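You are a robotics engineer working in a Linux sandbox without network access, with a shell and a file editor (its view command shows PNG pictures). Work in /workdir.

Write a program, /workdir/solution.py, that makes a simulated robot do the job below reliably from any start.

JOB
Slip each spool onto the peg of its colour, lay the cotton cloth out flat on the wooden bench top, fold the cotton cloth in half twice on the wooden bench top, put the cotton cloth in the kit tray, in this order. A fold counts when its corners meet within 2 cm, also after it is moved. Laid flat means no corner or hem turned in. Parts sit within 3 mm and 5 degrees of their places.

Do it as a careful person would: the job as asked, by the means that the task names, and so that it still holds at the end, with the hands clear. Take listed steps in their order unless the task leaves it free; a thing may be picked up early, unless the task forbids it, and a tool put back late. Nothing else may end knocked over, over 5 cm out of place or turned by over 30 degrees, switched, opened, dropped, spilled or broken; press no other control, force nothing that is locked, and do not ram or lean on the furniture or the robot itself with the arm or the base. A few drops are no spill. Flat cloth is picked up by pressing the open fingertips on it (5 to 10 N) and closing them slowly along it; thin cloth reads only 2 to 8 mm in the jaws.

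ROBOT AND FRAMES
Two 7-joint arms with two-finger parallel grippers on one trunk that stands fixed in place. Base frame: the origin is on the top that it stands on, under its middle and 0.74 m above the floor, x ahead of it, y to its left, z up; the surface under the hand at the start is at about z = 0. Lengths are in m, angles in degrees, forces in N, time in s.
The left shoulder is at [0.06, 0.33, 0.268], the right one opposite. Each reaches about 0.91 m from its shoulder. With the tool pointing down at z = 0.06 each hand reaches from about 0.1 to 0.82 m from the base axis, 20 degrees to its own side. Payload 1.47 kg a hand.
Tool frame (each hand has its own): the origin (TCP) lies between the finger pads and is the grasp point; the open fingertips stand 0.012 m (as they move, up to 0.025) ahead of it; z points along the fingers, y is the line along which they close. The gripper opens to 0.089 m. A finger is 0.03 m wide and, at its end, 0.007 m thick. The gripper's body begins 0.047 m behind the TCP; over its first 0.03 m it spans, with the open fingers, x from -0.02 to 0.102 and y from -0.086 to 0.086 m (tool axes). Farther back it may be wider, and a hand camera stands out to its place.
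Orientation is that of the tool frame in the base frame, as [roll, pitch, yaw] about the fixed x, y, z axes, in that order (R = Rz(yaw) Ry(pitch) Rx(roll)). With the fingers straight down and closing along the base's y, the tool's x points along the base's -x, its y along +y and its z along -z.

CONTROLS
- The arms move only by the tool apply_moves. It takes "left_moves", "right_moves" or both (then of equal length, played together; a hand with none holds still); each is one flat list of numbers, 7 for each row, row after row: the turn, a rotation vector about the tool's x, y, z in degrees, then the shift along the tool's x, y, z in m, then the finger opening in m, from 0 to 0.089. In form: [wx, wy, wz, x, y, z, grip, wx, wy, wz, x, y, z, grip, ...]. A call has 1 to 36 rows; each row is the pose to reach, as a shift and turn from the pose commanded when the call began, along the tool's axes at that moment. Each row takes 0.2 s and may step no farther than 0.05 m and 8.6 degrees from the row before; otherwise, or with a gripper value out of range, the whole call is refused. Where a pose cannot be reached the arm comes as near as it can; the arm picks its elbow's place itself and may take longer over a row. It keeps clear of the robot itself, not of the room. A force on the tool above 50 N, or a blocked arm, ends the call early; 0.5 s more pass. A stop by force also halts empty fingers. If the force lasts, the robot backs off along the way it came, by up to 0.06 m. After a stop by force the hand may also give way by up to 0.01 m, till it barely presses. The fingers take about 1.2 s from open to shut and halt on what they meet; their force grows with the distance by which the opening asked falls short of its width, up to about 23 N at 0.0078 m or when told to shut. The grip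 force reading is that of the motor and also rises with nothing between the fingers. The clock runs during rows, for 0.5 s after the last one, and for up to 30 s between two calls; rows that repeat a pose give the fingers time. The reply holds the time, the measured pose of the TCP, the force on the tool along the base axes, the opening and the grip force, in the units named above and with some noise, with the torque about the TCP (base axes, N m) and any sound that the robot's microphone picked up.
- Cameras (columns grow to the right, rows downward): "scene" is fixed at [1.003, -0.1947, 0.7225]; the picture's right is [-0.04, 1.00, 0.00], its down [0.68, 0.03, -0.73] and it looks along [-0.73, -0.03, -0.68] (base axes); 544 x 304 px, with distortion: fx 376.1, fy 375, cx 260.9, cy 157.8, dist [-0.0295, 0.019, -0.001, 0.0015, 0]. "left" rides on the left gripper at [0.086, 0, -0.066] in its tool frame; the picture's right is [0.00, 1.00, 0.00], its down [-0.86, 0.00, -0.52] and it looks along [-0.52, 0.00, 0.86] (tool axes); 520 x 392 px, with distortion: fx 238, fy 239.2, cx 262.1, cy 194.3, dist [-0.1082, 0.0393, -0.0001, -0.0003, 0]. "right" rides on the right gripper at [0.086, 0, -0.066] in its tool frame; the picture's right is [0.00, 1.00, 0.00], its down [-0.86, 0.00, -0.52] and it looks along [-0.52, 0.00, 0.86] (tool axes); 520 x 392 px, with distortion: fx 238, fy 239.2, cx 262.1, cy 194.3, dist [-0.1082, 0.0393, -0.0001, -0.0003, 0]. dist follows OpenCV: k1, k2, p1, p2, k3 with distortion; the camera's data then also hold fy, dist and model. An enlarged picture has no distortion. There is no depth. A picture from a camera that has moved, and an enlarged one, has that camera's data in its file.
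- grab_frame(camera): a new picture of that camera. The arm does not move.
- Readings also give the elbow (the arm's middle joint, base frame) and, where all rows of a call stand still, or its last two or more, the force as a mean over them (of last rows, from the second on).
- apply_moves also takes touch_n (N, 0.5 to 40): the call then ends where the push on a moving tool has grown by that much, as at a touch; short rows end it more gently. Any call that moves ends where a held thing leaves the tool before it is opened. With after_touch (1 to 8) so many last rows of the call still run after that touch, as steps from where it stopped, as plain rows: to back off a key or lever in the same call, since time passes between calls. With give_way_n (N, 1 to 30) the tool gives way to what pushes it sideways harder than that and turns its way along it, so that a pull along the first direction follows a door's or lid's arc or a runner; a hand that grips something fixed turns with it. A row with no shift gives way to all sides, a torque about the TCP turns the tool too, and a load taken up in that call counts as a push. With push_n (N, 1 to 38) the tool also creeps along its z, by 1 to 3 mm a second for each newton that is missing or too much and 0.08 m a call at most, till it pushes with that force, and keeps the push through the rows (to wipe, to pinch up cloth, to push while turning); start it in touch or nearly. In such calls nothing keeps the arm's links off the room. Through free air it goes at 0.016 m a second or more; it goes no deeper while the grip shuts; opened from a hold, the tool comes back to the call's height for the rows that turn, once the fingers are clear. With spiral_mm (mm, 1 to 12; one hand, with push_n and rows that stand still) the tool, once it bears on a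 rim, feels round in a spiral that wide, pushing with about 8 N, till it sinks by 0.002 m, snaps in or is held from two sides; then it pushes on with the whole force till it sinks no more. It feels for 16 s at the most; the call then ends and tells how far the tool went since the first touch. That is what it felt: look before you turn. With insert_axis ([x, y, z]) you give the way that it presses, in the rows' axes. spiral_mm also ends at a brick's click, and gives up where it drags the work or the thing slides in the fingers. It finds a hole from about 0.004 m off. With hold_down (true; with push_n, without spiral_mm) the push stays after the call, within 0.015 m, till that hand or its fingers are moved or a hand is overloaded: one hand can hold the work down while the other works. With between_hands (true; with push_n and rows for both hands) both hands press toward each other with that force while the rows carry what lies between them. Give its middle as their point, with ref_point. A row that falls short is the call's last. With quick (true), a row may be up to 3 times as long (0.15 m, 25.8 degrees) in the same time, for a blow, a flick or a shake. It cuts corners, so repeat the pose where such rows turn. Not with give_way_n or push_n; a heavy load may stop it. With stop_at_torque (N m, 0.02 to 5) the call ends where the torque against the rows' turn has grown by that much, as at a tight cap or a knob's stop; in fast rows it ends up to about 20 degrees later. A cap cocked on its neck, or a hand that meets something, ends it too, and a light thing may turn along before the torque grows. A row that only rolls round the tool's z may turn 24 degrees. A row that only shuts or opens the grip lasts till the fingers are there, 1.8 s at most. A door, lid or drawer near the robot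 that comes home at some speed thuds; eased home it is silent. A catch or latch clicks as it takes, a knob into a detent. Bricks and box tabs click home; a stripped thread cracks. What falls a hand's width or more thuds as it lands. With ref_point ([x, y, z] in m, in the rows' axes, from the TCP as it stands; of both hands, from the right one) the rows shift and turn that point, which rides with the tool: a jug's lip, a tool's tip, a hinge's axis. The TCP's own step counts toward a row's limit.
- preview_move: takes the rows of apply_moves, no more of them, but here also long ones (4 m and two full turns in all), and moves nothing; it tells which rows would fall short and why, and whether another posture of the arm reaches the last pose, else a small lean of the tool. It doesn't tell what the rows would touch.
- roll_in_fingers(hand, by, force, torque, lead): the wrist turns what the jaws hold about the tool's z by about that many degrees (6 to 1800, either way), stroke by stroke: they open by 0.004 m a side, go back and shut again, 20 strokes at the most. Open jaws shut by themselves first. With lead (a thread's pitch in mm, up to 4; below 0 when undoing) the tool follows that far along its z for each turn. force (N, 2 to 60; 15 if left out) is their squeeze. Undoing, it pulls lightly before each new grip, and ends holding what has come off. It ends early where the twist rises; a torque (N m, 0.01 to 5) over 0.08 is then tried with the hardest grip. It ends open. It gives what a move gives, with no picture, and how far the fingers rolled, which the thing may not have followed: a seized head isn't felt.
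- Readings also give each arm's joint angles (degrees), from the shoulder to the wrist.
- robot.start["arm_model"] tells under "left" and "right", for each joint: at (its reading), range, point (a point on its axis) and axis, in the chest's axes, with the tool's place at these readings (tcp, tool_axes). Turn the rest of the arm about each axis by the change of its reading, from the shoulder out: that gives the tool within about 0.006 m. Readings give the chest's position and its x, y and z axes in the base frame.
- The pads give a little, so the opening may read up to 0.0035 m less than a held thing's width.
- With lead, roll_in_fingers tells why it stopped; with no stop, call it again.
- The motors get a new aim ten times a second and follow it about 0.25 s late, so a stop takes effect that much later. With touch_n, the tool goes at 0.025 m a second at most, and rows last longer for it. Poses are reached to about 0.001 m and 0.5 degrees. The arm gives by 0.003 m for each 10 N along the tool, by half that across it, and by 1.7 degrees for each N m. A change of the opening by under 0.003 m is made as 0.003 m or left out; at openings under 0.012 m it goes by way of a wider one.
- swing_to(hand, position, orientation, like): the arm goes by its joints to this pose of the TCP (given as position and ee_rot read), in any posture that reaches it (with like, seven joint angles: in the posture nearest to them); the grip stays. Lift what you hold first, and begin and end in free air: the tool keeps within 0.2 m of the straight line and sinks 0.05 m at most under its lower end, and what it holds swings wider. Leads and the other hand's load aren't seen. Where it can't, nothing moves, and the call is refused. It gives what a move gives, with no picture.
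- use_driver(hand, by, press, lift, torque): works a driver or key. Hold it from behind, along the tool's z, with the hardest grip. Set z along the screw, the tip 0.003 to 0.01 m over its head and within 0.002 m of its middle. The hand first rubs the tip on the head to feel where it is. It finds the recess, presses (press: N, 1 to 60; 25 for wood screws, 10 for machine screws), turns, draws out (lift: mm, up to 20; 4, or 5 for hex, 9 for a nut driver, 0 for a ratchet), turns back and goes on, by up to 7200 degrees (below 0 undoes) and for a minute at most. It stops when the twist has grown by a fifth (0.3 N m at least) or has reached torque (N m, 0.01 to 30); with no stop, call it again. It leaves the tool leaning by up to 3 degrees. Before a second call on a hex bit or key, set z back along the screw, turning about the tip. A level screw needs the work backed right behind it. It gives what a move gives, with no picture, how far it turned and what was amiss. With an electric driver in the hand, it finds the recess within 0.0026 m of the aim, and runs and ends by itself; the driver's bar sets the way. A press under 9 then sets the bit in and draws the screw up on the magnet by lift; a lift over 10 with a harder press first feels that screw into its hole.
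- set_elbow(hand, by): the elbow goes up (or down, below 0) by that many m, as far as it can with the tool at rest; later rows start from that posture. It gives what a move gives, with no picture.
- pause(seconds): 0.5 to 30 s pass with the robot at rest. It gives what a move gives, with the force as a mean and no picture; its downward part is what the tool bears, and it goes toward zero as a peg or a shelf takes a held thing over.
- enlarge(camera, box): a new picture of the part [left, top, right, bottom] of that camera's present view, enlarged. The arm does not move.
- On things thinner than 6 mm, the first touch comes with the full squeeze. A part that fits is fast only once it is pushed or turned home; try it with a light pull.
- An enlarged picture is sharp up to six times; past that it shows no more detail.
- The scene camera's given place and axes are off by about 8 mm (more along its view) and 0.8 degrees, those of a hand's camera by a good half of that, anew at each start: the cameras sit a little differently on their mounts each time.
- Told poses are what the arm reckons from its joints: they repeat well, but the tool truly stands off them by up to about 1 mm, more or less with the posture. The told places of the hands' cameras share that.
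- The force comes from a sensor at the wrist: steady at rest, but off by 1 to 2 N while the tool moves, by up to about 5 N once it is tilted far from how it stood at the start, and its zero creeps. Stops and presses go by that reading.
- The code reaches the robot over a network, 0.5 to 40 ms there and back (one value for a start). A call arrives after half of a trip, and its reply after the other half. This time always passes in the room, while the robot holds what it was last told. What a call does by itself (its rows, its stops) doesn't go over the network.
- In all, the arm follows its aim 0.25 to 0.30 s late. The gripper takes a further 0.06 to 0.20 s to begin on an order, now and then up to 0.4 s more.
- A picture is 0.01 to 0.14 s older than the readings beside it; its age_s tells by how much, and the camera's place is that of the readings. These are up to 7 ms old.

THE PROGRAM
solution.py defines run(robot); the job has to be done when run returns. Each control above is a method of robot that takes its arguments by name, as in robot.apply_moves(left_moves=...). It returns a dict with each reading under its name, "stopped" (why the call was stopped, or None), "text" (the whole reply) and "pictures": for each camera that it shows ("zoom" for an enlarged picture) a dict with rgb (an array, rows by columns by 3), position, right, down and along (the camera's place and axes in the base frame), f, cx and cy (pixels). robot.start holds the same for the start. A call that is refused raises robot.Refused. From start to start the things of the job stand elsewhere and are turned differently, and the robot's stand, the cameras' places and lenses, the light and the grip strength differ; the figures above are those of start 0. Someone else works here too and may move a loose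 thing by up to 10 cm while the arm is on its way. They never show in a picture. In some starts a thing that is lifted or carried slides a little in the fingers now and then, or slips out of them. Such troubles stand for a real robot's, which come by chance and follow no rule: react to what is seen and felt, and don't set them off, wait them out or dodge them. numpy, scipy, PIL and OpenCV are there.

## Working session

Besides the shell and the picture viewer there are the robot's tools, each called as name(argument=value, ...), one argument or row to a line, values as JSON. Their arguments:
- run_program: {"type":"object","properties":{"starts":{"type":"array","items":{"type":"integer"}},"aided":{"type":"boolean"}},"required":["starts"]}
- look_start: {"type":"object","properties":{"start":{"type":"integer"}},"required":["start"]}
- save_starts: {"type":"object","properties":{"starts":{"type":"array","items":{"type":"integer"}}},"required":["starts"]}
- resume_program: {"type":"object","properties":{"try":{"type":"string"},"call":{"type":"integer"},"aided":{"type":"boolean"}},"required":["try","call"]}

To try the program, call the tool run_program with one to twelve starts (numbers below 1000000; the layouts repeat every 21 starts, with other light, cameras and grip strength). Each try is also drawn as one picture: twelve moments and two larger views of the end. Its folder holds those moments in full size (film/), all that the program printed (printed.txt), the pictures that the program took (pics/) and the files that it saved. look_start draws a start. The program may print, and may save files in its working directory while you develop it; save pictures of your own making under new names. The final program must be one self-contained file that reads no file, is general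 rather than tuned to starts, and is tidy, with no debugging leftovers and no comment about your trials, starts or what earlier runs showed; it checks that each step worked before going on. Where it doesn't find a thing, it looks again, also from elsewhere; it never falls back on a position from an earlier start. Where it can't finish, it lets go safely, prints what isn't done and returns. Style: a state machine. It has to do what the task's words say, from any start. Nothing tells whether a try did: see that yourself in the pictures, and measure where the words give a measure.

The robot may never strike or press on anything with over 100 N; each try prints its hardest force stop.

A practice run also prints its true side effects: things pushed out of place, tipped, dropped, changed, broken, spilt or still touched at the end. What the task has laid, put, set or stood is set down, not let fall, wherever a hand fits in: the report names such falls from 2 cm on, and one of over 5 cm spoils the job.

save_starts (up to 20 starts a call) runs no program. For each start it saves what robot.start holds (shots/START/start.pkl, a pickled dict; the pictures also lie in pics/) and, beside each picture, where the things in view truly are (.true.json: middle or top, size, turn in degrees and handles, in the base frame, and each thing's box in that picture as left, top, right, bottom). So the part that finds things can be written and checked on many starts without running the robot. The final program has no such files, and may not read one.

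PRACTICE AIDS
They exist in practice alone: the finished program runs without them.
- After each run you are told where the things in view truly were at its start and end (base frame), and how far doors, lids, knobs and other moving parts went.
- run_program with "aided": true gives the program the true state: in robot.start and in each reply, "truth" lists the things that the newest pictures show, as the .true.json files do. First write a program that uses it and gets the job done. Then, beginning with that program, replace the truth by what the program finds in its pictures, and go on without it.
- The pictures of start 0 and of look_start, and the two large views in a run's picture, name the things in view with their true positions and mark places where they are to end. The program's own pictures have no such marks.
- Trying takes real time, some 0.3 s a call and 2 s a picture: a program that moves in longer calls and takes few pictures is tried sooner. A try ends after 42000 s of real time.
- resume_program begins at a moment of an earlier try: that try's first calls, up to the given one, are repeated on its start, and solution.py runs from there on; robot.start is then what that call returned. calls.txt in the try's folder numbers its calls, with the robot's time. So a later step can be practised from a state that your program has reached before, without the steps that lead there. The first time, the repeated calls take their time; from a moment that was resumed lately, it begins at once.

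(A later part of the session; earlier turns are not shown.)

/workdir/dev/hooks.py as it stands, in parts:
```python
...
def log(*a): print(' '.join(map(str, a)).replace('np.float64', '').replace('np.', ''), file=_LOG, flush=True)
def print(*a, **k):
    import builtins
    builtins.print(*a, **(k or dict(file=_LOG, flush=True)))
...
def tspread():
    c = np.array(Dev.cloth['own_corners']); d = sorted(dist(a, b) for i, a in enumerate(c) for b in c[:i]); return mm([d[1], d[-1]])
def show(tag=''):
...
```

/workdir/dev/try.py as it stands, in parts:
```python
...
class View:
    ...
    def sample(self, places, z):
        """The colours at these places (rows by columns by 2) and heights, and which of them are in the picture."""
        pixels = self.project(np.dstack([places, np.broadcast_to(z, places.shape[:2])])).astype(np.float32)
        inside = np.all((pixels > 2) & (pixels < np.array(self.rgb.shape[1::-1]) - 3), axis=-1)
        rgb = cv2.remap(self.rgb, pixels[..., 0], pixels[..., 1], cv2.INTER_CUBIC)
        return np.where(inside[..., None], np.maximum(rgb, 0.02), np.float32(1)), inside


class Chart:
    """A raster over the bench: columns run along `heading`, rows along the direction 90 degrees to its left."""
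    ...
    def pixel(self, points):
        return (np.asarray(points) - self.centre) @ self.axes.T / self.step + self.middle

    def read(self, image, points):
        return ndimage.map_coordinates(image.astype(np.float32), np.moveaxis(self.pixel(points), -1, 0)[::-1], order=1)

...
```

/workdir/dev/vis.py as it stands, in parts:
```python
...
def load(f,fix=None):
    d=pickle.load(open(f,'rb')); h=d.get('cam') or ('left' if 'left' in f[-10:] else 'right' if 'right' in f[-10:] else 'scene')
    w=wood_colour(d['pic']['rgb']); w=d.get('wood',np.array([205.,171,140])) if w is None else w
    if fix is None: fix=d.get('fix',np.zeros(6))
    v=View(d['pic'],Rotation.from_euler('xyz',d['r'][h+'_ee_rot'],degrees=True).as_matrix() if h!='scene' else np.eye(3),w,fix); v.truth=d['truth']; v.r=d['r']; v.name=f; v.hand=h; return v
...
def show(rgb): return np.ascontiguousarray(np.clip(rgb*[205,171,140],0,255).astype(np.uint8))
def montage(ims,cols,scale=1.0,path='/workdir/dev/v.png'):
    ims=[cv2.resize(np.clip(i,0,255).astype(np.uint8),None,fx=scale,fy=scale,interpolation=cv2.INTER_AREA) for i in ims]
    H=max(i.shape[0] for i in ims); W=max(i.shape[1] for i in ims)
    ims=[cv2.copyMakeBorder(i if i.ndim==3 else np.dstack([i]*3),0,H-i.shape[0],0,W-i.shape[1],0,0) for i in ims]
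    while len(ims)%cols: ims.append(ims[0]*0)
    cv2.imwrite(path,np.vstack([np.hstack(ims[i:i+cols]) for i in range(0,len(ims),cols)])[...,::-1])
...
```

View /workdir/dev/v.png

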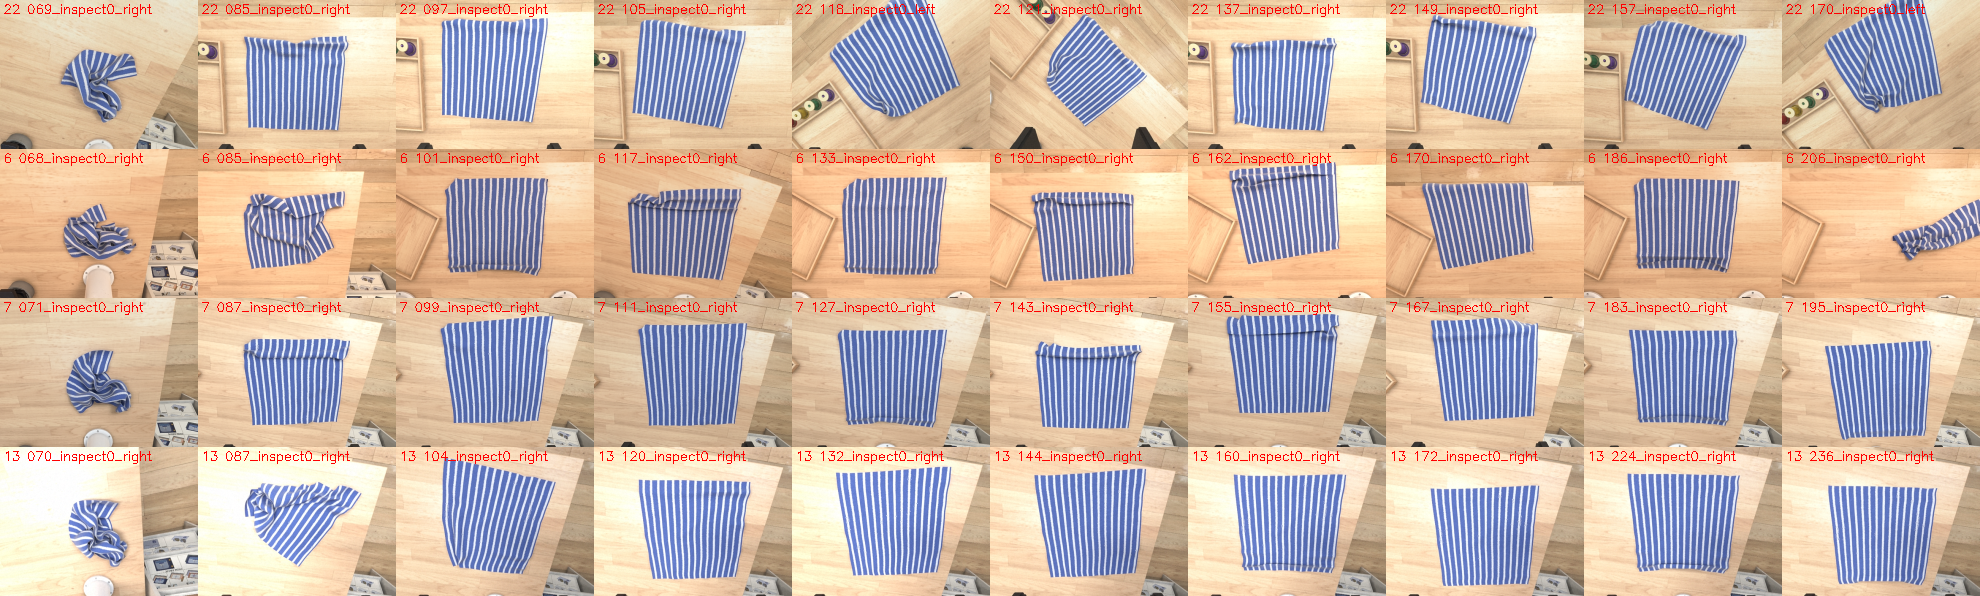

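```bash
cd /workdir; cat > dev/top.py <<'E'
# top.py RUN cols scale start:call ...   rectified top views (x up, y left) with true corners
from vis import *
run,cols,sc=sys.argv[1],int(sys.argv[2]),float(sys.argv[3]); ims=[]; half=float(os.environ.get('HALF',0.23))
for a in sys.argv[4:]:
    s,k=a.split(':'); f=glob.glob(f'/workdir/runs/{run}_start{s}/k{int(k):03d}_*.pkl')[0]; v=load(f)
    c=[t for t in v.truth if 'own_corners' in t][0]; C=np.array(c['own_corners']); mid=(C[:,:2].min(0)+C[:,:2].max(0))/2
    ch=Chart(mid,half,half/230,-90); im=show(v.sample(ch.points,0.003)[0])[::-1].copy()
    for i,p in enumerate(C):
        q=ch.pixel(p[:2]); q=(int(q[0]),int(im.shape[0]-1-q[1])); cv2.circle(im,q,3,(255,0,0),-1); cv2.putText(im,f'{i} z{round(p[2]*1000)}',(q[0]-14,q[1]-6),0,0.42,(200,0,0),1)
    cv2.putText(im,f"{a} open {c['lies_open']} top {c['top_z']}",(3,13),0,0.5,(0,0,0),1); ims.append(im)
montage(ims,cols,sc)
E
cd dev; python3 top.py 027 4 1 22:85 22:97 22:137 22:149 7:87 7:99 7:143 7:155 7:167 7:183 7:195 13:132
```

```text
(no output)
```

View /workdir/dev/v.png

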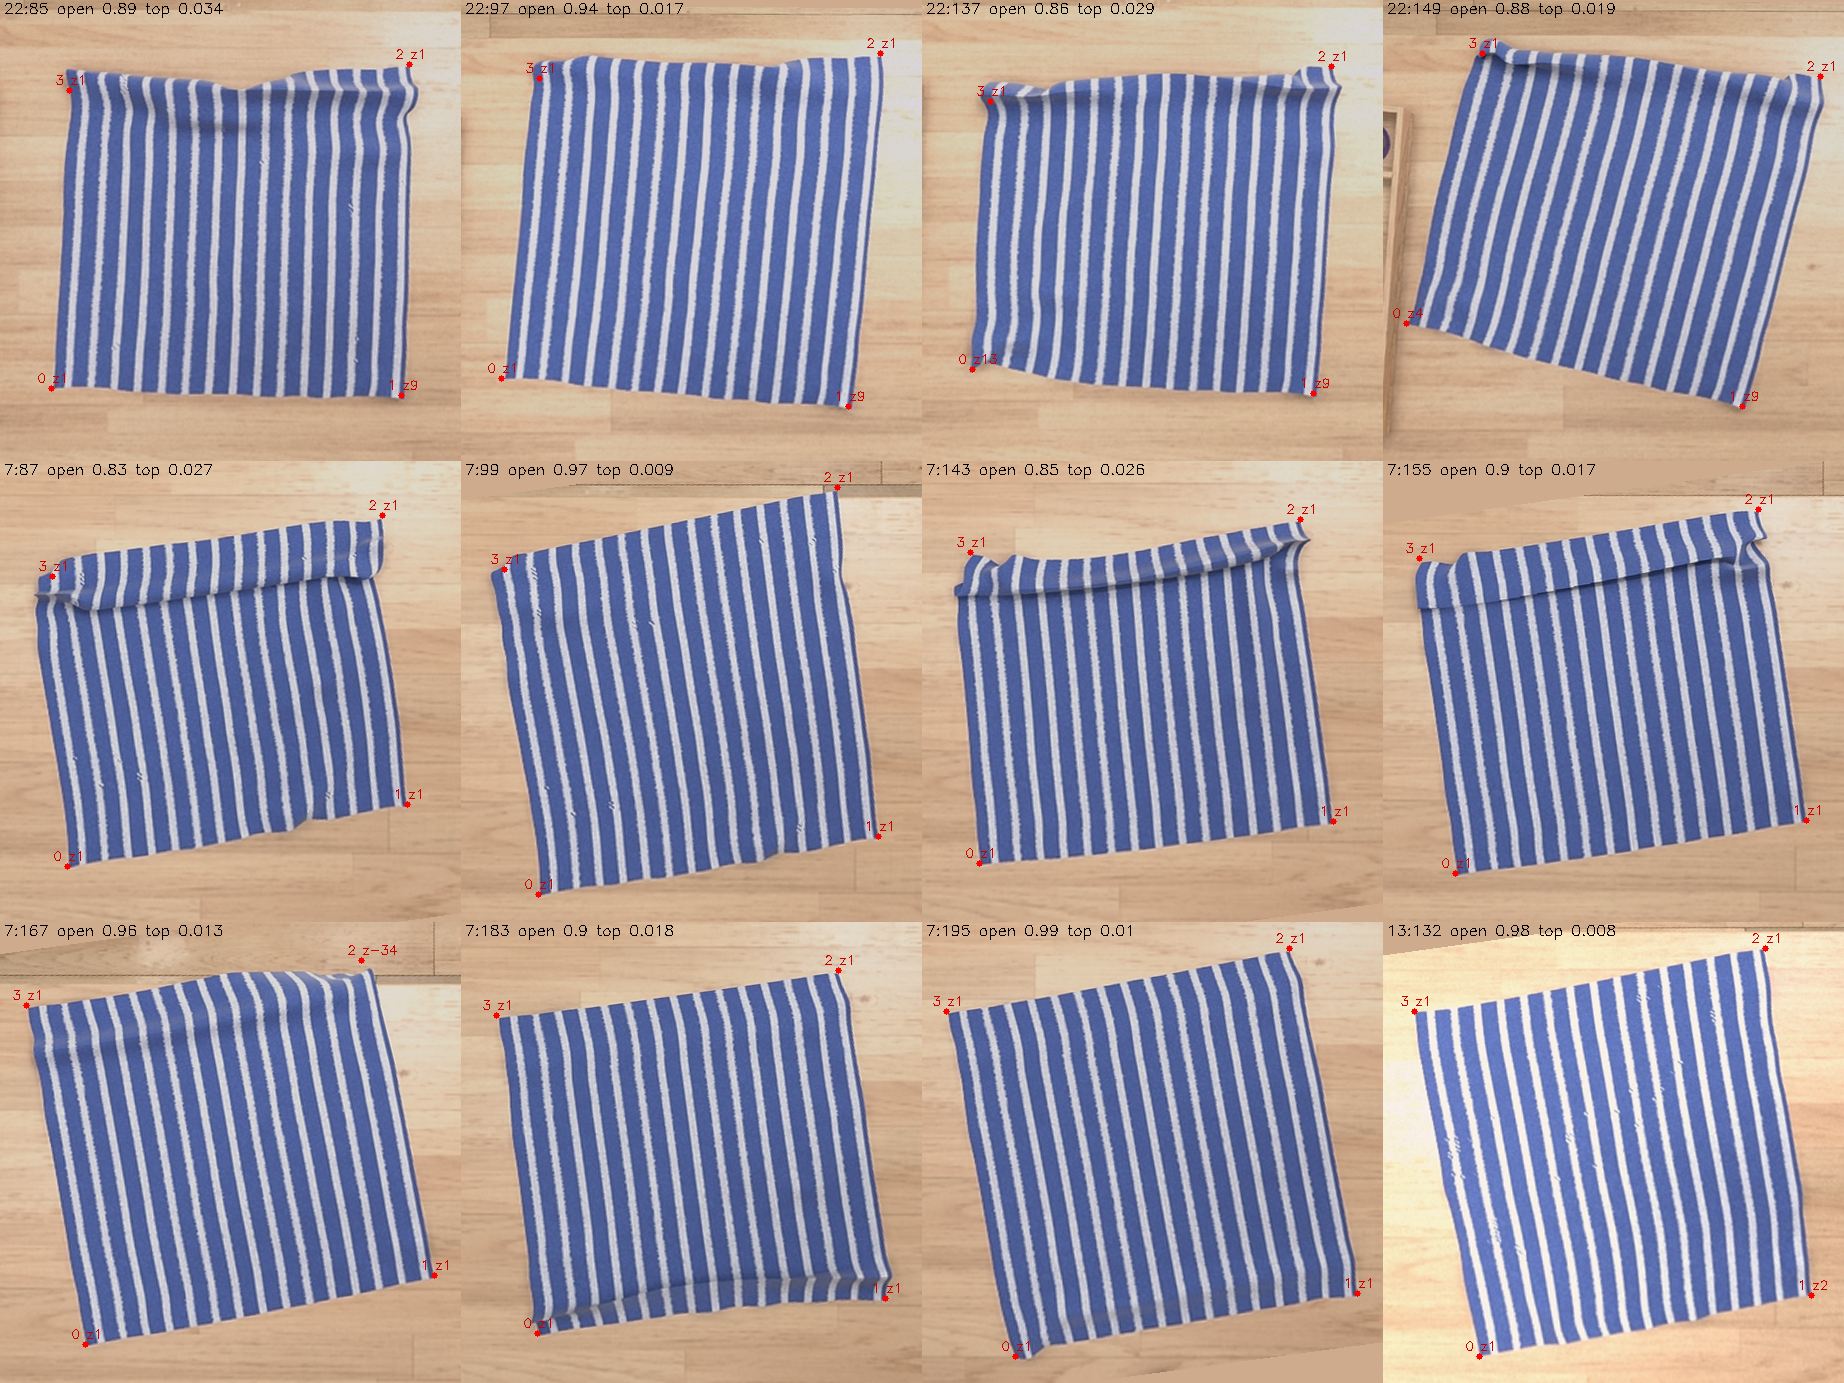

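```bash
cd /workdir; cat > dev/lays.py <<'E'
import sys,glob,re,numpy as np
for d in sorted(glob.glob(f'/workdir/runs/{sys.argv[1]}_start*'),key=lambda d:int(d.split('start')[-1])):
    L=open(d+'/log.txt').read().splitlines(); out=''; pos={}
    for l in L:
        m=re.match(r'  \[\d+\] t=\S+ (\w) .*?p=(\[.*?\])',l)
        if m:
            pos[m[1]]=np.array(eval(m[2]))
            if 'touch_n' in l and 'r' in pos and pos['l'][2]>0.3: span=np.linalg.norm(pos['l']-pos['r'])
        if l.startswith('PINCH ('): w=[x[0] for x in eval(l[6:])[1]]
        if l.startswith('LAY_BY (True'):
            x=eval(l[7:]); out+=f"\n {d.split('start')[-1]:>3} lay {x[5][1]:4} clean {x[2]:.2f} {x[4]:.2f} w {w[0]*1000:.1f} {w[1]*1000:.1f} span {span*1000:.0f} "
        if l.startswith('SMOOTH True'): out+=' s'
        if l.startswith('DRAW (True'): out+=' d'
        if l.startswith('SEEN inspect0'): sides=re.search(r"'sides', (\[.*?\]), 'gaps', (\[.*?\])",l); nxt=l.split('-> ')[-1]
        if l.startswith('TRUE inspect0'):
            out+=f" |{l.split()[3]}: {l.split('open')[1].split()[0]} "+(f"{min(eval(sides[1]))}/{max(eval(sides[2]))}" if sides else '')+(' OK' if nxt=='fold_once' else '')
    print(out[out.find('\n')+1:] if '\n' in out else '')
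E
python3 dev/lays.py 027 | cut -c1-190
```

```text
   0 lay  180 clean 0.10 0.18 w 5.2 2.7 span 250  |144: 0.26 96/23 |165: 0.19 
   0 lay    0 clean 0.02 0.00 w 11.2 2.4 span 242  |182: 0.3 
   0 lay    0 clean 0.00 0.45 w 2.4 3.6 span 276  |199: 0.24  d |209: 0.27 
   0 lay  180 clean 0.15 0.08 w 11.6 2.7 span 285  |226: 0.8 280/11 |230: 0.8 279/10 |233: 0.8 279/10
   6 lay    0 clean 0.88 0.19 w 2.3 2.3 span 284  |85: 0.59 226/25
   6 lay  180 clean 0.94 0.82 w 2.3 2.3 span 328  |101: 0.89 319/24
   6 lay   15 clean 0.82 0.00 w 2.0 2.0 span 309  |117: 0.84 272/19
   6 lay  180 clean 0.94 0.91 w 2.0 2.0 span 325  |133: 0.94 325/29
   6 lay    0 clean 0.02 0.00 w 2.0 2.3 span 284  |150: 0.86 289/9 s |162: 0.86 280/9 s |170: 0.79 232/4
   6 lay  180 clean 0.96 0.47 w 2.3 2.3 span 328  |186: 0.87 306/19 |208: 0.29 88/14
   6 lay    0 clean 0.96 0.17 w 4.9 4.1 span 322  |224: 0.34 
   6 lay  180 clean 0.04 0.86 w 9.9 2.0 span 304  |240: 0.66 222/17
   7 lay    8 clean 0.40 0.43 w 1.9 1.9 span 333  |87: 0.83 290/19 s |99: 0.97 338/11 s |111: 0.98 341/10
   7 lay -172 clean 0.76 0.84 w 2.3 1.9 span 331  |127: 0.92 317/6
   7 lay    8 clean 0.92 0.51 w 2.3 1.9 span 329  |143: 0.85 295/10 s |155: 0.9 314/6 s |167: 0.96 324/11
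   7 lay -172 clean 0.95 0.95 w 2.3 2.3 span 331  |183: 0.9 314/5 s |195: 0.99 344/6 OK |275: 0.13 103/19 |278: 0.13 102/20 |281: 0.13 103/20 |285: 0.13 102/20 |288: 0.13 103/20

  13 lay    8 clean 0.00 0.01 w 3.5 2.4 span 201  |87: 0.52 
  13 lay -172 clean 0.00 0.89 w 1.5 2.0 span 230  |104: 0.9 306/22
  13 lay    8 clean 0.92 0.86 w 2.4 2.0 span 333  |120: 0.95 330/9 s |132: 0.98 339/8 s |144: 0.98 339/5
  13 lay -172 clean 0.94 0.73 w 2.0 2.4 span 329  |160: 0.91 314/5 s |172: 1.0 348/3 OK
  13 lay -172 clean 0.95 0.73 w 2.4 2.4 span 343  |224: 0.91 313/9 s |236: 0.96 333/5 s |248: 0.96 330/5
  13 lay    8 clean 0.79 0.93 w 2.4 2.0 span 333  |264: 0.92 312/6 s |276: 1.0 351/6 OK
  13 lay -172 clean 0.87 0.00 w 2.0 2.0 span 304  |370: 0.9 312/23
  13 lay    8 clean 0.78 0.00 w 3.3 2.4 span 325  |386: 0.88 295/9
  15 lay -172 clean 0.28 0.01 w 3.9 3.9 span 283  |108: 0.5 188/24 |129: 0.24 89/16
  15 lay -172 clean 0.50 0.00 w 2.8 3.1 span 335  |145: 0.41  |166: 0.26  |187: 0.21  |208: 0.21  |229: 0.21  |250: 0.22 
  16 lay    8 clean 0.02 0.58 w 2.3 2.3 span 325  |86: 0.83 273/11 s |100: 0.91 306/10 s |112: 0.95 313/25
  16 lay  180 clean 0.88 0.96 w 2.3 2.3 span 332  |128: 0.94 322/6 s |140: 0.99 345/4 OK
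  16 lay    0 clean 0.94 0.63 w 2.3 4.3 span 333  |209: 0.47 127/14
  16 lay  180 clean 0.77 0.84 w 2.3 1.6 span 344  |221: 0.94 328/4 s |233: 0.98 348/7 OK
  17 lay    8 clean 0.00 0.11 w 7.7 2.4 span 307  |86: 0.59 231/35
  17 lay -172 clean 0.56 0.94 w 1.9 1.9 span 304  |102: 0.84 304/7
  17 lay    8 clean 0.95 0.69 w 2.4 2.4 span 332  |118: 0.9 306/3 s |130: 0.94 333/4 s |142: 0.98 338/3
  17 lay -172 clean 0.96 0.86 w 1.9 1.9 span 320  |158: 0.88 292/6
  17 lay    8 clean 0.30 0.91 w 1.9 1.9 span 312  |174: 0.91 315/9 s |186: 0.99 348/5 OK
  17 lay    0 clean 0.95 0.00 w 2.4 2.4 span 329  |234: 0.46 71/31
  17 lay -172 clean 0.96 0.49 w 2.4 1.9 span 333  |250: 0.58 
  17 lay    8 clean 0.00 0.92 w 2.4 2.9 span 284  |267: 0.42 98/16
  17 lay -172 clean 0.76 0.01 w 2.4 2.9 span 322  |283: 0.43 
  22 lay    0 clean 0.78 0.15 w 2.6 1.9 span 320  |85: 0.89 308/3 s |97: 0.94 318/3 s |105: 0.94 321/9 d |121: 0.87 306/38
  22 lay    0 clean 0.86 0.26 w 1.9 1.9 span 312  |137: 0.86 289/5 s |149: 0.88 292/8 s |157: 0.89 287/28 d |173: 0.79 270/21
  22 lay    0 clean 0.22 0.44 w 1.9 1.9 span 318  |189: 0.86 277/9 s |201: 0.91 307/11 s |209: 0.91 285/9 d |225: 0.82 277/31
  22 lay    0 clean 0.61 0.90 w 1.6 2.6 span 324  |241: 0.92 318/10 s |253: 0.94 333/7 s |265: 0.95 325/9 d |280: 0.9 290/35
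  22 lay    0 clean 0.67 0.92 w 2.6 1.9 span 329  |296: 0.88 309/9 s |308: 0.95 332/6
  23 lay    0 clean 0.16 0.01 w 3.2 2.4 span 265  |85: 0.59 244/17
  23 lay  180 clean 0.32 0.94 w 3.6 2.4 span 225  |102: 0.67 269/5
  23 lay    0 clean 0.87 0.49 w 2.0 2.4 span 321  |118: 0.89 318/8 s |130: 0.94 331/8 s |142: 0.94 331/8
  23 lay  180 clean 0.93 0.89 w 2.4 2.4 span 329  |158: 0.88 314/5 s |170: 1.0 348/6 OK
  23 lay    0 clean 0.94 0.76 w 4.8 2.8 span 201  |260: 0.33 132/30
  23 lay    0 clean 0.96 0.00 w 3.6 2.4 span 313  |276: 0.41 145/38
  23 lay  180 clean 0.87 0.00 w 4.0 2.0 span 238  |293: 0.6 
  23 lay    0 clean 0.77 0.00 w 3.6 2.0 span 225  |310: 0.65 249/54
  23 lay  180 clean 0.00 0.17 w 2.8 2.0 span 209  |327: 0.55 216/26
  26 lay    8 clean 0.21 0.01 w 10.4 2.3 span 268  |115: 0.72 272/10 d |129: 0.71 275/45
  26 lay    8 clean 0.71 0.03 w 2.9 2.0 span 294  |146: 0.77 282/9 s |154: 0.78 294/13 |161: 0.78 293/14 |166: 0.77 294/14 |171: 0.77 294/14
  26 lay -172 clean 0.82 0.84 w 1.6 2.3 span 327  |186: 0.91 332/30
  26 lay    0 clean 0.75 0.00 w 2.3 2.0 span 309  |202: 0.85 283/14 s |214: 0.93 322/16
  29 lay    0 clean 0.64 0.26 w 3.0 1.9 span 290  |84: 0.83 285/8 s |96: 0.97 338/5 s |108: 0.98 339/5
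  29 lay  180 clean 0.92 0.84 w 2.2 1.9 span 318  |124: 0.97 337/6 s |136: 0.98 349/4 OK
  29 lay  180 clean 0.93 0.00 w 4.4 3.3 span 272  |189: 0.37 151/27
  29 lay  180 clean 0.22 0.53 w 3.7 11.5 span 303  |205: 0.28 99/14
  29 lay    0 clean 0.32 0.87 w 1.9 1.9 span 333  |221: 0.6 179/39
  29 lay  180 clean 0.00 0.91 w 2.2 2.2 span 253  |238: 0.63 230/15
  29 lay    0 clean 0.09 0.03 w 3.0 2.2 span 304  |254: 0.72 278/23
  29 lay  180 clean 0.00 0.44 w 1.5 1.9 span 309  |271: 0.68 236/19 |283: 0.68 235/19
```

```bash
cd /workdir/dev; python3 top.py 027 4 1 6:85 6:101 6:117 6:133 13:104 13:370 26:186 17:102 17:118 17:158 29:189 16:209
```

```text
(no output)
```

View /workdir/dev/v.png

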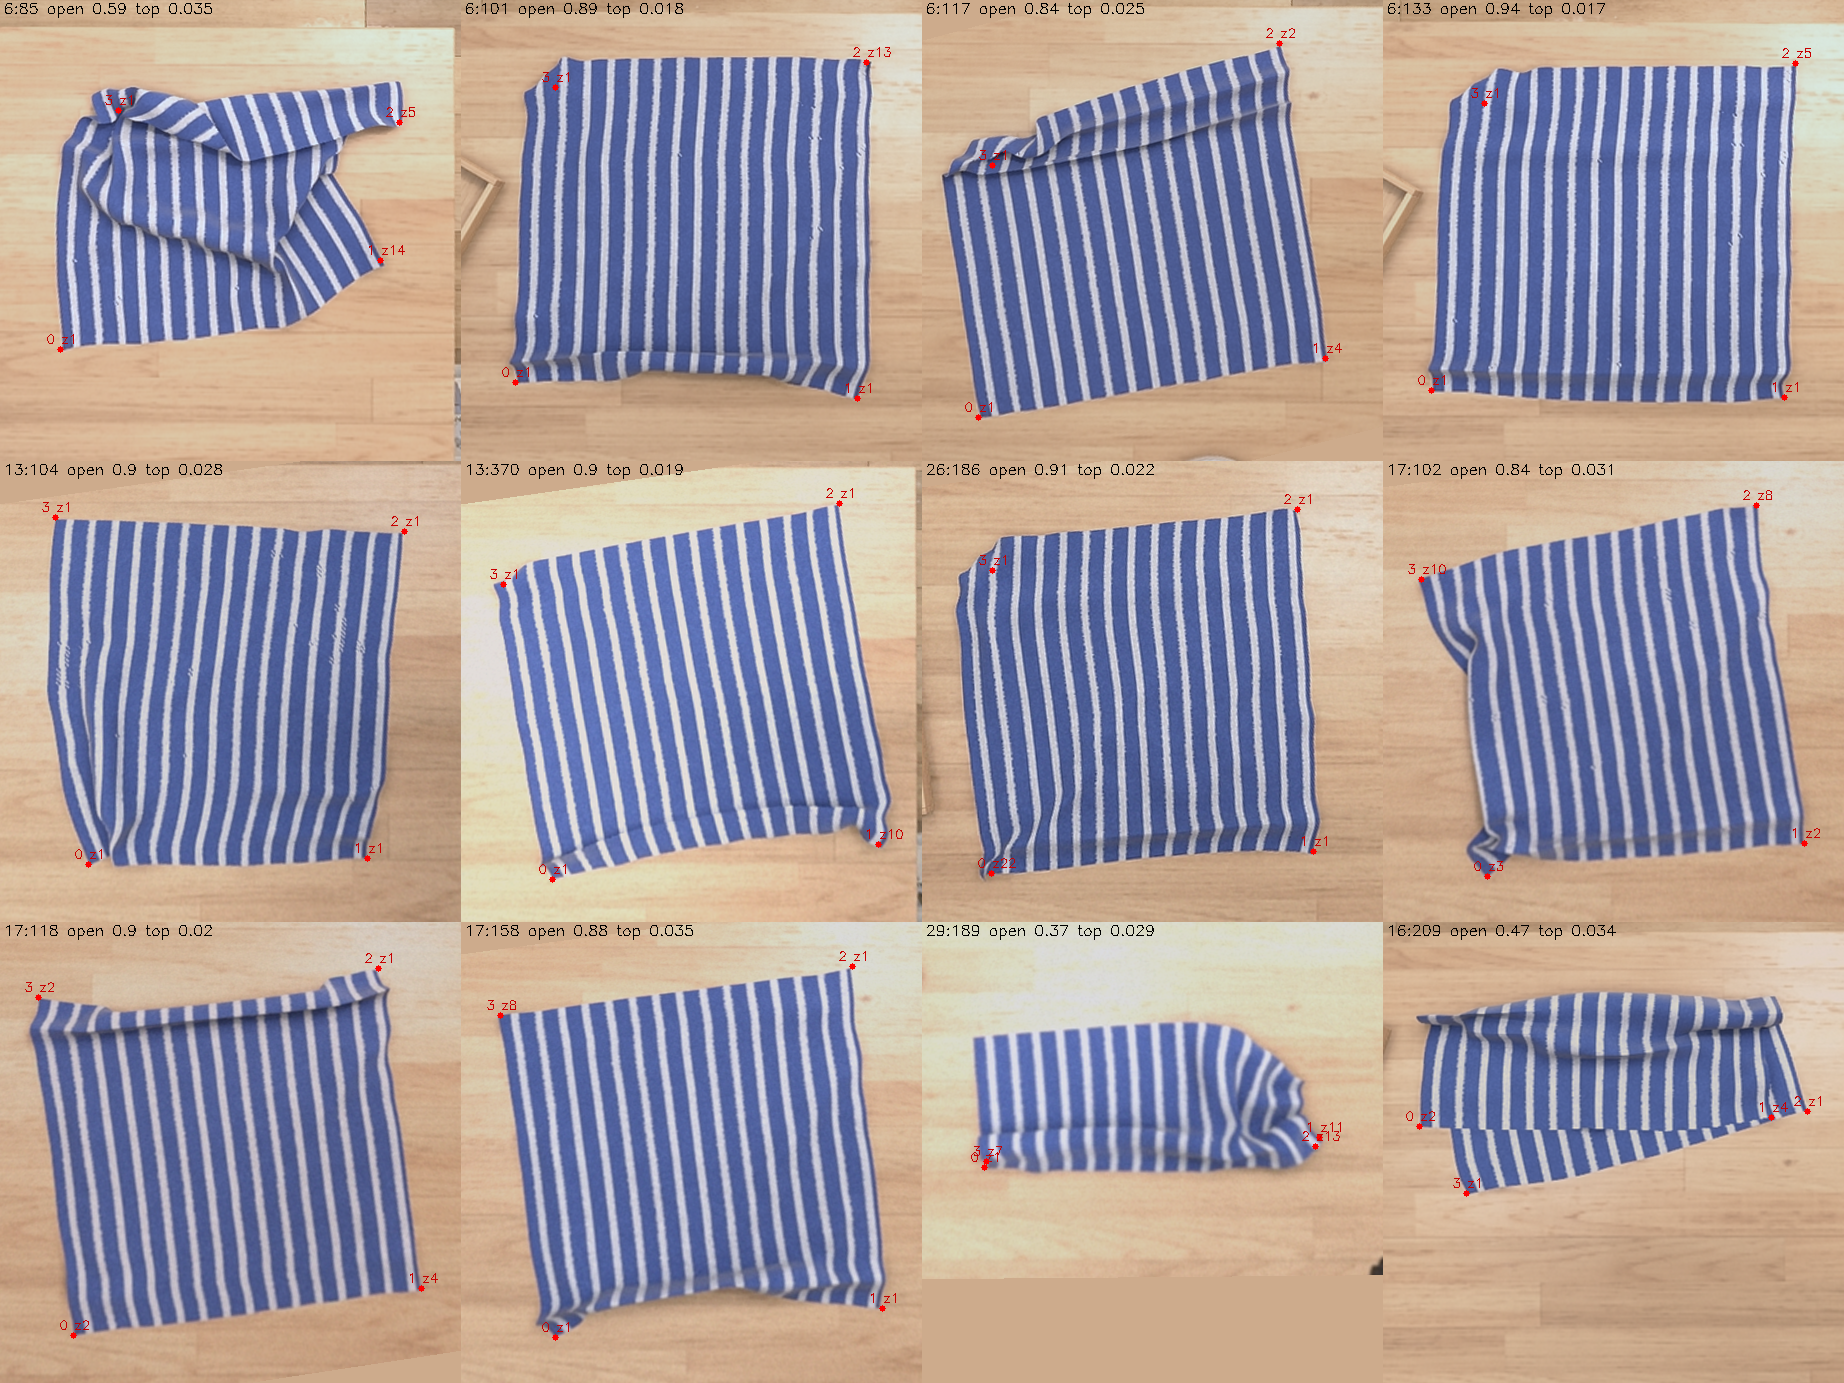

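```bash
cd /workdir/dev; cat > zc.py <<'E'
# zc.py RUN cols half corner start:call ...   zoom on a true corner
from vis import *
run,cols,half,k0=sys.argv[1],int(sys.argv[2]),float(sys.argv[3]),int(sys.argv[4]); ims=[]
for a in sys.argv[5:]:
    s,k=a.split(':'); f=glob.glob(f'/workdir/runs/{run}_start{s}/k{int(k):03d}_*.pkl')[0]; v=load(f)
    c=[t for t in v.truth if 'own_corners' in t][0]; C=np.array(c['own_corners'])
    ch=Chart(C[k0,:2],half,half/150,-90); im=show(v.sample(ch.points,0.003)[0])[::-1].copy()
    for i,p in enumerate(C):
        q=ch.pixel(p[:2]); q=(int(q[0]),int(im.shape[0]-1-q[1])); cv2.circle(im,q,3,(255,0,0),-1); cv2.putText(im,f'{i} z{round(p[2]*1000)}',(q[0]-14,q[1]-6),0,0.42,(200,0,0),1)
    cv2.putText(im,f"{a} open {c['lies_open']} top {c['top_z']}",(3,13),0,0.5,(0,0,0),1); ims.append(im)
montage(ims,cols,1)
E
ls ../runs/027_start26/k*inspect* | sed 's/.*\/k//' | tr '\n' ' '; python3 zc.py 027 6 0.08 3 6:68 6:85 6:101 6:117 6:133 6:150 6:162 6:170 6:186 6:208 6:224 6:240 26:115 26:129 26:146 26:154 26:186 26:202
```

```text
068_inspect0_left.pkl 069_inspect0_right.pkl 072_inspect0_left.pkl 073_inspect0_right.pkl 076_inspect0_left.pkl 077_inspect0_right.pkl 080_inspect0_right.pkl 098_inspect0_right.pkl 115_inspect0_right.pkl 126_inspect0_left.pkl 129_inspect0_right.pkl 146_inspect0_right.pkl 154_inspect0_right.pkl 161_inspect0_right.pkl 166_inspect0_right.pkl 171_inspect0_right.pkl 186_inspect0_right.pkl 202_inspect0_right.pkl 214_inspect0_right.pkl 
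```

View /workdir/dev/v.png

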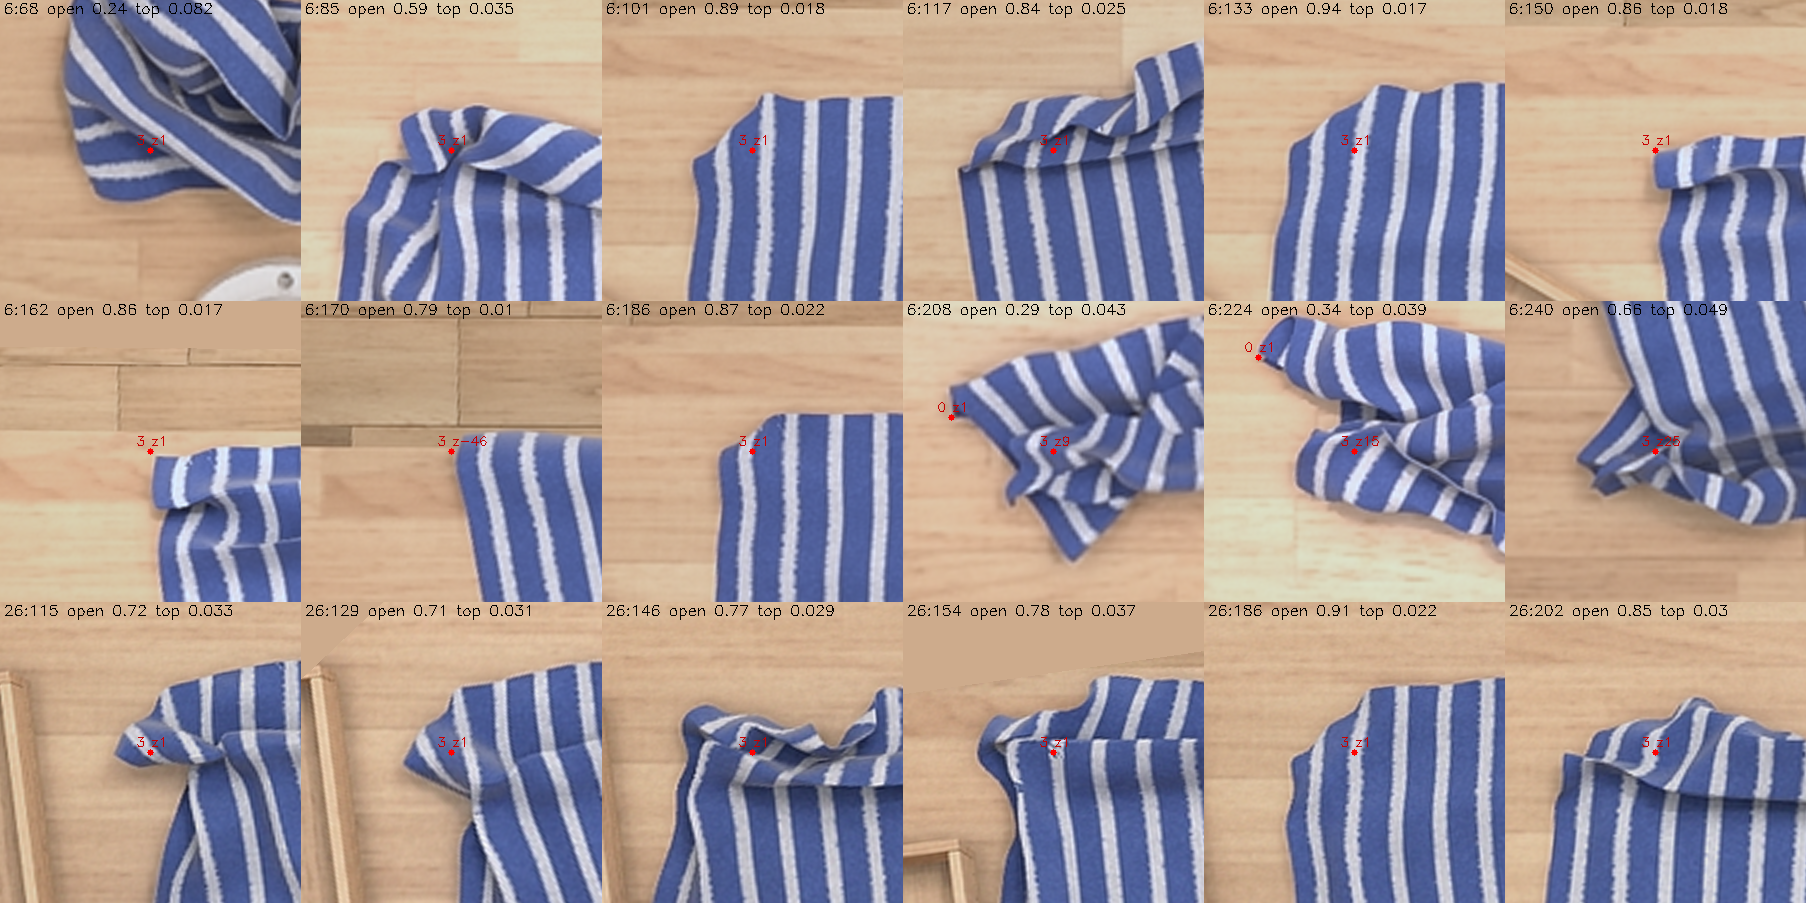

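```bash
cd /workdir; for s in 7 13 16 17 23 29; do echo "=== $s"; awk '/STATE fold_once/{p=1} /STATE spread/{p=0} p' runs/027_start$s/log.txt | grep -E '^(TRUE inspect|SEEN|FIRST|GATHER|SECOND|STOW|PINCH)' | sed "s/'corners', //; s/'sides', //; s/'gaps', //; s/inspect//" | cut -c1-200; done
```

```text
=== 7
PINCH ({'left': ([312, -157], 100, [-0.0, 0.0]), 'right': ([370, -473], 100, [-0.0, 0.0])}, [(0.0023, 5.9), (0.0019, 27.5)])
FIRST ([380, -120], 68, (-3.1))
SEEN 1 area 0.496 cut 0 ([[514, -261], [579, -97], [251, 33], [183, -130]], [356, 176, 353, 176], [2, 1, 1, 5]) -> fold_twice
TRUE 1 call 210 [[187, -127, 3], [515, -261, 2], [512, -254, 1], [188, -128, 2]] open 0.52 top 0.007 spread [8, 354]
GATHER ({'left': [400.5, -69.0], 'right': [356.9, -173.2]}, [(0.0034, 28.1), (0.0061, 2.9)])
SECOND ([400, -90], 177, 132)
SEEN 2 area 0.235 cut 0 ([[487, -169], [479, -1], [314, 0], [303, -173]], [183, 168, 166, 173], [6, 0, 6, 5]) -> stow
TRUE 2 call 230 [[464, -168, 1], [484, -166, 4], [482, -161, 2], [483, -165, 1]] open 0.24 top 0.033 spread [4, 20]
STOW (82, [379, 195], -132)
SEEN 2 area 0.267 cut 0 ([[519, 202], [408, 323], [262, 224], [361, 54]], [217, 165, 177, 197], [11, 12, 5, 29]) -> spread
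TRUE 2 call 242 [[346, 89, 7], [398, 92, 9], [399, 93, 8], [376, 81, 7]] open 0.27 top 0.041 spread [25, 53]
=== 13
PINCH ({'left': ([327, -133], 100, [-0.0, 0.0]), 'right': ([382, -448], 100, [-0.0, 0.0])}, [(0.0024, 6.1), (0.002, 27.4)])
FIRST ([390, -20], 68, (-2.2))
SEEN 1 area 0.516 cut 0 ([[528, -163], [589, 4], [271, 146], [193, -25]], [363, 178, 349, 188], [1, 1, 9, 4]) -> fold_twice
TRUE 1 call 187 [[195, -24, 2], [522, -161, 4], [529, -162, 1], [200, -29, 1]] open 0.52 top 0.007 spread [8, 361]
GATHER failed ({'left': [412.9, 32.4], 'right': [367.7, -71.1]}, [(0.0708, 1.6), (0.0704, 1.6)])
SECOND failed ([395, -11], 68, False)
SEEN 1 area 0.493 cut 0 ([[535, -156], [586, 14], [277, 134], [199, -30]], [359, 178, 331, 181], [4, 1, 1, 8]) -> spread
TRUE 1 call 208 [[206, -26, 1], [522, -152, 4], [536, -153, 1], [204, -24, 1]] open 0.5 top 0.019 spread [14, 356]
PINCH ({'left': ([371, -125], 100, [-0.0, 0.0]), 'right': ([425, -443], 100, [-0.0, 0.0])}, [(0.0024, 6.1), (0.0024, 4.2)])
FIRST ([390, -20], 68, (-4.1))
SEEN 1 area 0.511 cut 0 ([[529, -161], [593, 4], [268, 138], [196, -29]], [358, 178, 351, 182], [1, 1, 4, 3]) -> fold_twice
TRUE 1 call 291 [[197, -29, 2], [524, -157, 5], [529, -162, 1], [197, -29, 1]] open 0.52 top 0.006 spread [8, 358]
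GATHER failed ({'left': [413.0, 31.8], 'right': [368.9, -72.3]}, [(0.0704, 1.5), (0.0704, 0.7)])
SECOND failed ([396, -11], 68, False)
SEEN 1 area 0.498 cut 0 ([[544, -162], [595, 5], [273, 130], [210, -40]], [355, 175, 346, 182], [3, 0, 8, 1]) -> fold_twice
TRUE 1 call 312 [[210, -42, 2], [527, -156, 5], [543, -160, 1], [211, -41, 1]] open 0.5 top 0.013 spread [17, 353]
GATHER failed ({'left': [419.1, 28.9], 'right': [375.6, -75.6]}, [(0.0704, 1.2), (0.0704, 1.4)])
SECOND failed ([405, -16], 68, False)
SEEN 1 area 0.497 cut 0 ([[546, -166], [601, 1], [280, 128], [214, -38]], [356, 176, 345, 178], [3, 1, 4, 1]) -> fold_twice
TRUE 1 call 333 [[214, -39, 2], [529, -159, 5], [546, -164, 1], [215, -39, 1]] open 0.5 top 0.014 spread [18, 355]
GATHER failed ({'left': [426.2, 26.9], 'right': [379.8, -76.5]}, [(0.0695, 0.4), (0.0695, 0.1)])
SECOND failed ([410, -18], 68, False)
SEEN 1 area 0.508 cut 0 ([[555, -166], [602, 2], [282, 141], [225, -41]], [352, 175, 348, 191], [5, 0, 19, 2]) -> spread
TRUE 1 call 354 [[224, -44, 2], [529, -157, 5], [555, -160, 1], [223, -44, 1]] open 0.49 top 0.018 spread [26, 352]
=== 16
PINCH ({'left': ([362, 117], 94, [-0.0, 0.0]), 'right': ([386, -201], 274, [0.0, -0.0])}, [(0.0023, 3.5), (0.0023, 2.9)])
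FIRST ([380, 0], 68, (-3.6))
SEEN 1 area 0.493 cut 0 ([[512, -139], [579, 22], [254, 153], [181, -7]], [357, 175, 351, 177], [1, 2, 0, 4]) -> fold_twice
TRUE 1 call 151 [[181, -3, 3], [508, -140, 4], [513, -139, 1], [194, -7, 1]] open 0.51 top 0.005 spread [14, 359]
GATHER failed ({'left': [400.2, 52.9], 'right': [354.4, -50.4]}, [(0.0698, 0.1), (0.0706, 0.5)])
SECOND failed ([381, 7], 68, False)
SEEN 1 area 0.478 cut 0 ([[515, -138], [580, 24], [257, 149], [191, -10]], [349, 175, 346, 172], [4, 1, 1, 3]) -> fold_twice
TRUE 1 call 172 [[190, -10, 1], [501, -138, 4], [516, -136, 1], [198, -10, 1]] open 0.5 top 0.015 spread [15, 350]
GATHER failed ({'left': [404.0, 53.1], 'right': [356.6, -49.7]}, [(0.0706, 1.6), (0.0706, 0.5)])
SECOND failed ([386, 6], 68, False)
SEEN 1 area 0.46 cut 0 ([[501, -137], [580, 18], [254, 153], [208, -23]], [315, 174, 353, 182], [1, 6, 20, 6]) -> spread
TRUE 1 call 193 [[216, -39, 3], [490, -142, 4], [499, -142, 1], [212, -22, 1]] open 0.48 top 0.032 spread [18, 311]
PINCH ({'left': ([375, 128], 90, [0.0, 0.0]), 'right': ([374, -191], 270, [-0.0, -0.0])}, [(0.002, 27.5), (0.0023, 6.0)])
FIRST ([380, 0], 68, (-4.7))
SEEN 1 area 0.487 cut 0 ([[514, -143], [577, 18], [253, 154], [184, -6]], [357, 172, 351, 175], [6, 3, 5, 4]) -> fold_twice
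TRUE 1 call 244 [[182, -1, 1], [511, -139, 1], [511, -137, 2], [186, 0, 2]] open 0.51 top 0.01 spread [4, 357]
GATHER ({'left': [400.5, 52.3], 'right': [355.3, -51.3]}, [(0.0035, 10.3), (0.0047, 19.1)])
SECOND ([380, 40], 177, 132)
SEEN 2 area 0.263 cut 0 ([[463, -52], [469, 152], [288, 127], [285, -48]], [178, 203, 182, 175], [5, 27, 2, 0]) -> stow
TRUE 2 call 264 [[460, -27, 2], [461, -48, 1], [456, -51, 1], [454, -24, 1]] open 0.27 top 0.023 spread [7, 27]
STOW (48, [447, 335], -109)
SEEN 2 area 0.248 cut 0 ([[536, 241], [550, 417], [370, 425], [365, 243]], [170, 177, 180, 182], [8, 2, 3, 4]) -> finish
TRUE 2 call 276 [[383, 243, 8], [370, 244, 8], [371, 248, 9], [383, 248, 7]] open 0.25 top 0.033 spread [5, 14]
=== 17
PINCH ({'left': ([357, -162], 96, [-0.0, 0.0]), 'right': ([391, -481], 96, [-0.0, 0.0])}, [(0.0024, 11.1), (0.0024, 4.0)])
FIRST ([390, -10], 84, (-4.0))
SEEN 1 area 0.499 cut 0 ([[557, -113], [575, 67], [227, 104], [202, -71]], [357, 181, 351, 176], [6, 2, 1, 5]) -> fold_twice
TRUE 1 call 201 [[205, -69, 3], [557, -108, 6], [562, -109, 1], [211, -71, 1]] open 0.51 top 0.006 spread [7, 359]
GATHER failed ({'left': [395.6, 44.2], 'right': [379.5, -67.7]}, [(0.0703, 1.4), (0.0703, 0.4)])
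SECOND failed ([391, -3], 84, False)
SEEN 1 area 0.477 cut 0 ([[586, -92], [571, 84], [231, 89], [228, -84]], [359, 177, 340, 173], [22, 1, 2, 7]) -> spread
TRUE 1 call 222 [[236, -88, 3], [558, -93, 4], [586, -72, 1], [231, -84, 1]] open 0.49 top 0.021 spread [35, 355]
=== 23
PINCH ({'left': ([363, 104], 94, [-0.0, 0.0]), 'right': ([386, -217], 274, [0.0, -0.0])}, [(0.0024, 10.4), (0.0024, 6.2)])
FIRST ([380, 0], 68, (-3.7))
SEEN 1 area 0.492 cut 0 ([[517, -142], [580, 22], [255, 153], [187, -9]], [356, 176, 351, 176], [2, 0, 1, 6]) -> fold_twice
TRUE 1 call 181 [[193, -4, 14], [512, -137, 5], [514, -141, 1], [187, -6, 2]] open 0.51 top 0.014 spread [14, 354]
GATHER ({'left': [400.4, 52.5], 'right': [359.4, -52.8]}, [(0.004, 28.5), (0.0068, 6.2)])
SECOND ([380, 30], 177, 132)
SEEN 2 area 0.231 cut 0 ([[470, -43], [454, 130], [287, 111], [291, -55]], [179, 174, 168, 165], [3, 3, 8, 2]) -> stow
TRUE 2 call 201 [[444, -40, 1], [461, -36, 7], [464, -44, 1], [461, -43, 1]] open 0.24 top 0.029 spread [9, 20]
STOW failed (False, [460, 351], -5)
SEEN 2 area 0.235 cut 0 ([[469, -44], [456, 132], [292, 120], [291, -53]], [178, 176, 164, 173], [3, 2, 5, 4]) -> stow
TRUE 2 call 215 [[445, -40, 1], [460, -34, 6], [464, -44, 1], [460, -43, 1]] open 0.24 top 0.03 spread [10, 19]
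STOW failed (False, [460, 351], -5)
SEEN 2 area 0.231 cut 0 ([[469, -45], [460, 132], [300, 115], [284, -48]], [185, 178, 161, 164], [3, 4, 1, 6]) -> stow
TRUE 2 call 229 [[445, -41, 1], [458, -36, 6], [464, -46, 1], [460, -44, 1]] open 0.24 top 0.028 spread [10, 20]
STOW failed (False, [460, 351], -5)
SEEN 2 area 0.231 cut 0 ([[470, -45], [453, 135], [302, 114], [277, -48]], [193, 181, 152, 163], [5, 3, 1, 5]) -> spread
TRUE 2 call 243 [[445, -41, 1], [451, -33, 7], [464, -43, 2], [460, -44, 1]] open 0.24 top 0.028 spread [12, 19]
=== 29
PINCH ({'left': ([367, 99], 91, [-0.0, 0.0]), 'right': ([371, -222], 271, [0.0, -0.0])}, [(0.0022, 6.7), (0.0022, 8.0)])
FIRST ([380, 0], 68, (-3.4))
SEEN 1 area 0.505 cut 0 ([[516, -145], [576, 24], [255, 154], [180, -8]], [363, 179, 346, 179], [1, 1, 2, 4]) -> fold_twice
TRUE 1 call 147 [[182, -4, 2], [510, -140, 3], [518, -142, 1], [189, -8, 1]] open 0.52 top 0.005 spread [8, 363]
GATHER failed ({'left': [400.2, 50.4], 'right': [354.4, -53.0]}, [(0.0707, 0.0), (0.0703, 1.1)])
SECOND failed ([382, 6], 68, False)
SEEN 1 area 0.505 cut 0 ([[527, -132], [565, 51], [247, 151], [182, -15]], [364, 187, 333, 178], [11, 0, 1, 6]) -> spread
TRUE 1 call 168 [[188, -14, 1], [512, -117, 3], [525, -119, 1], [187, -8, 1]] open 0.5 top 0.016 spread [13, 356]
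```

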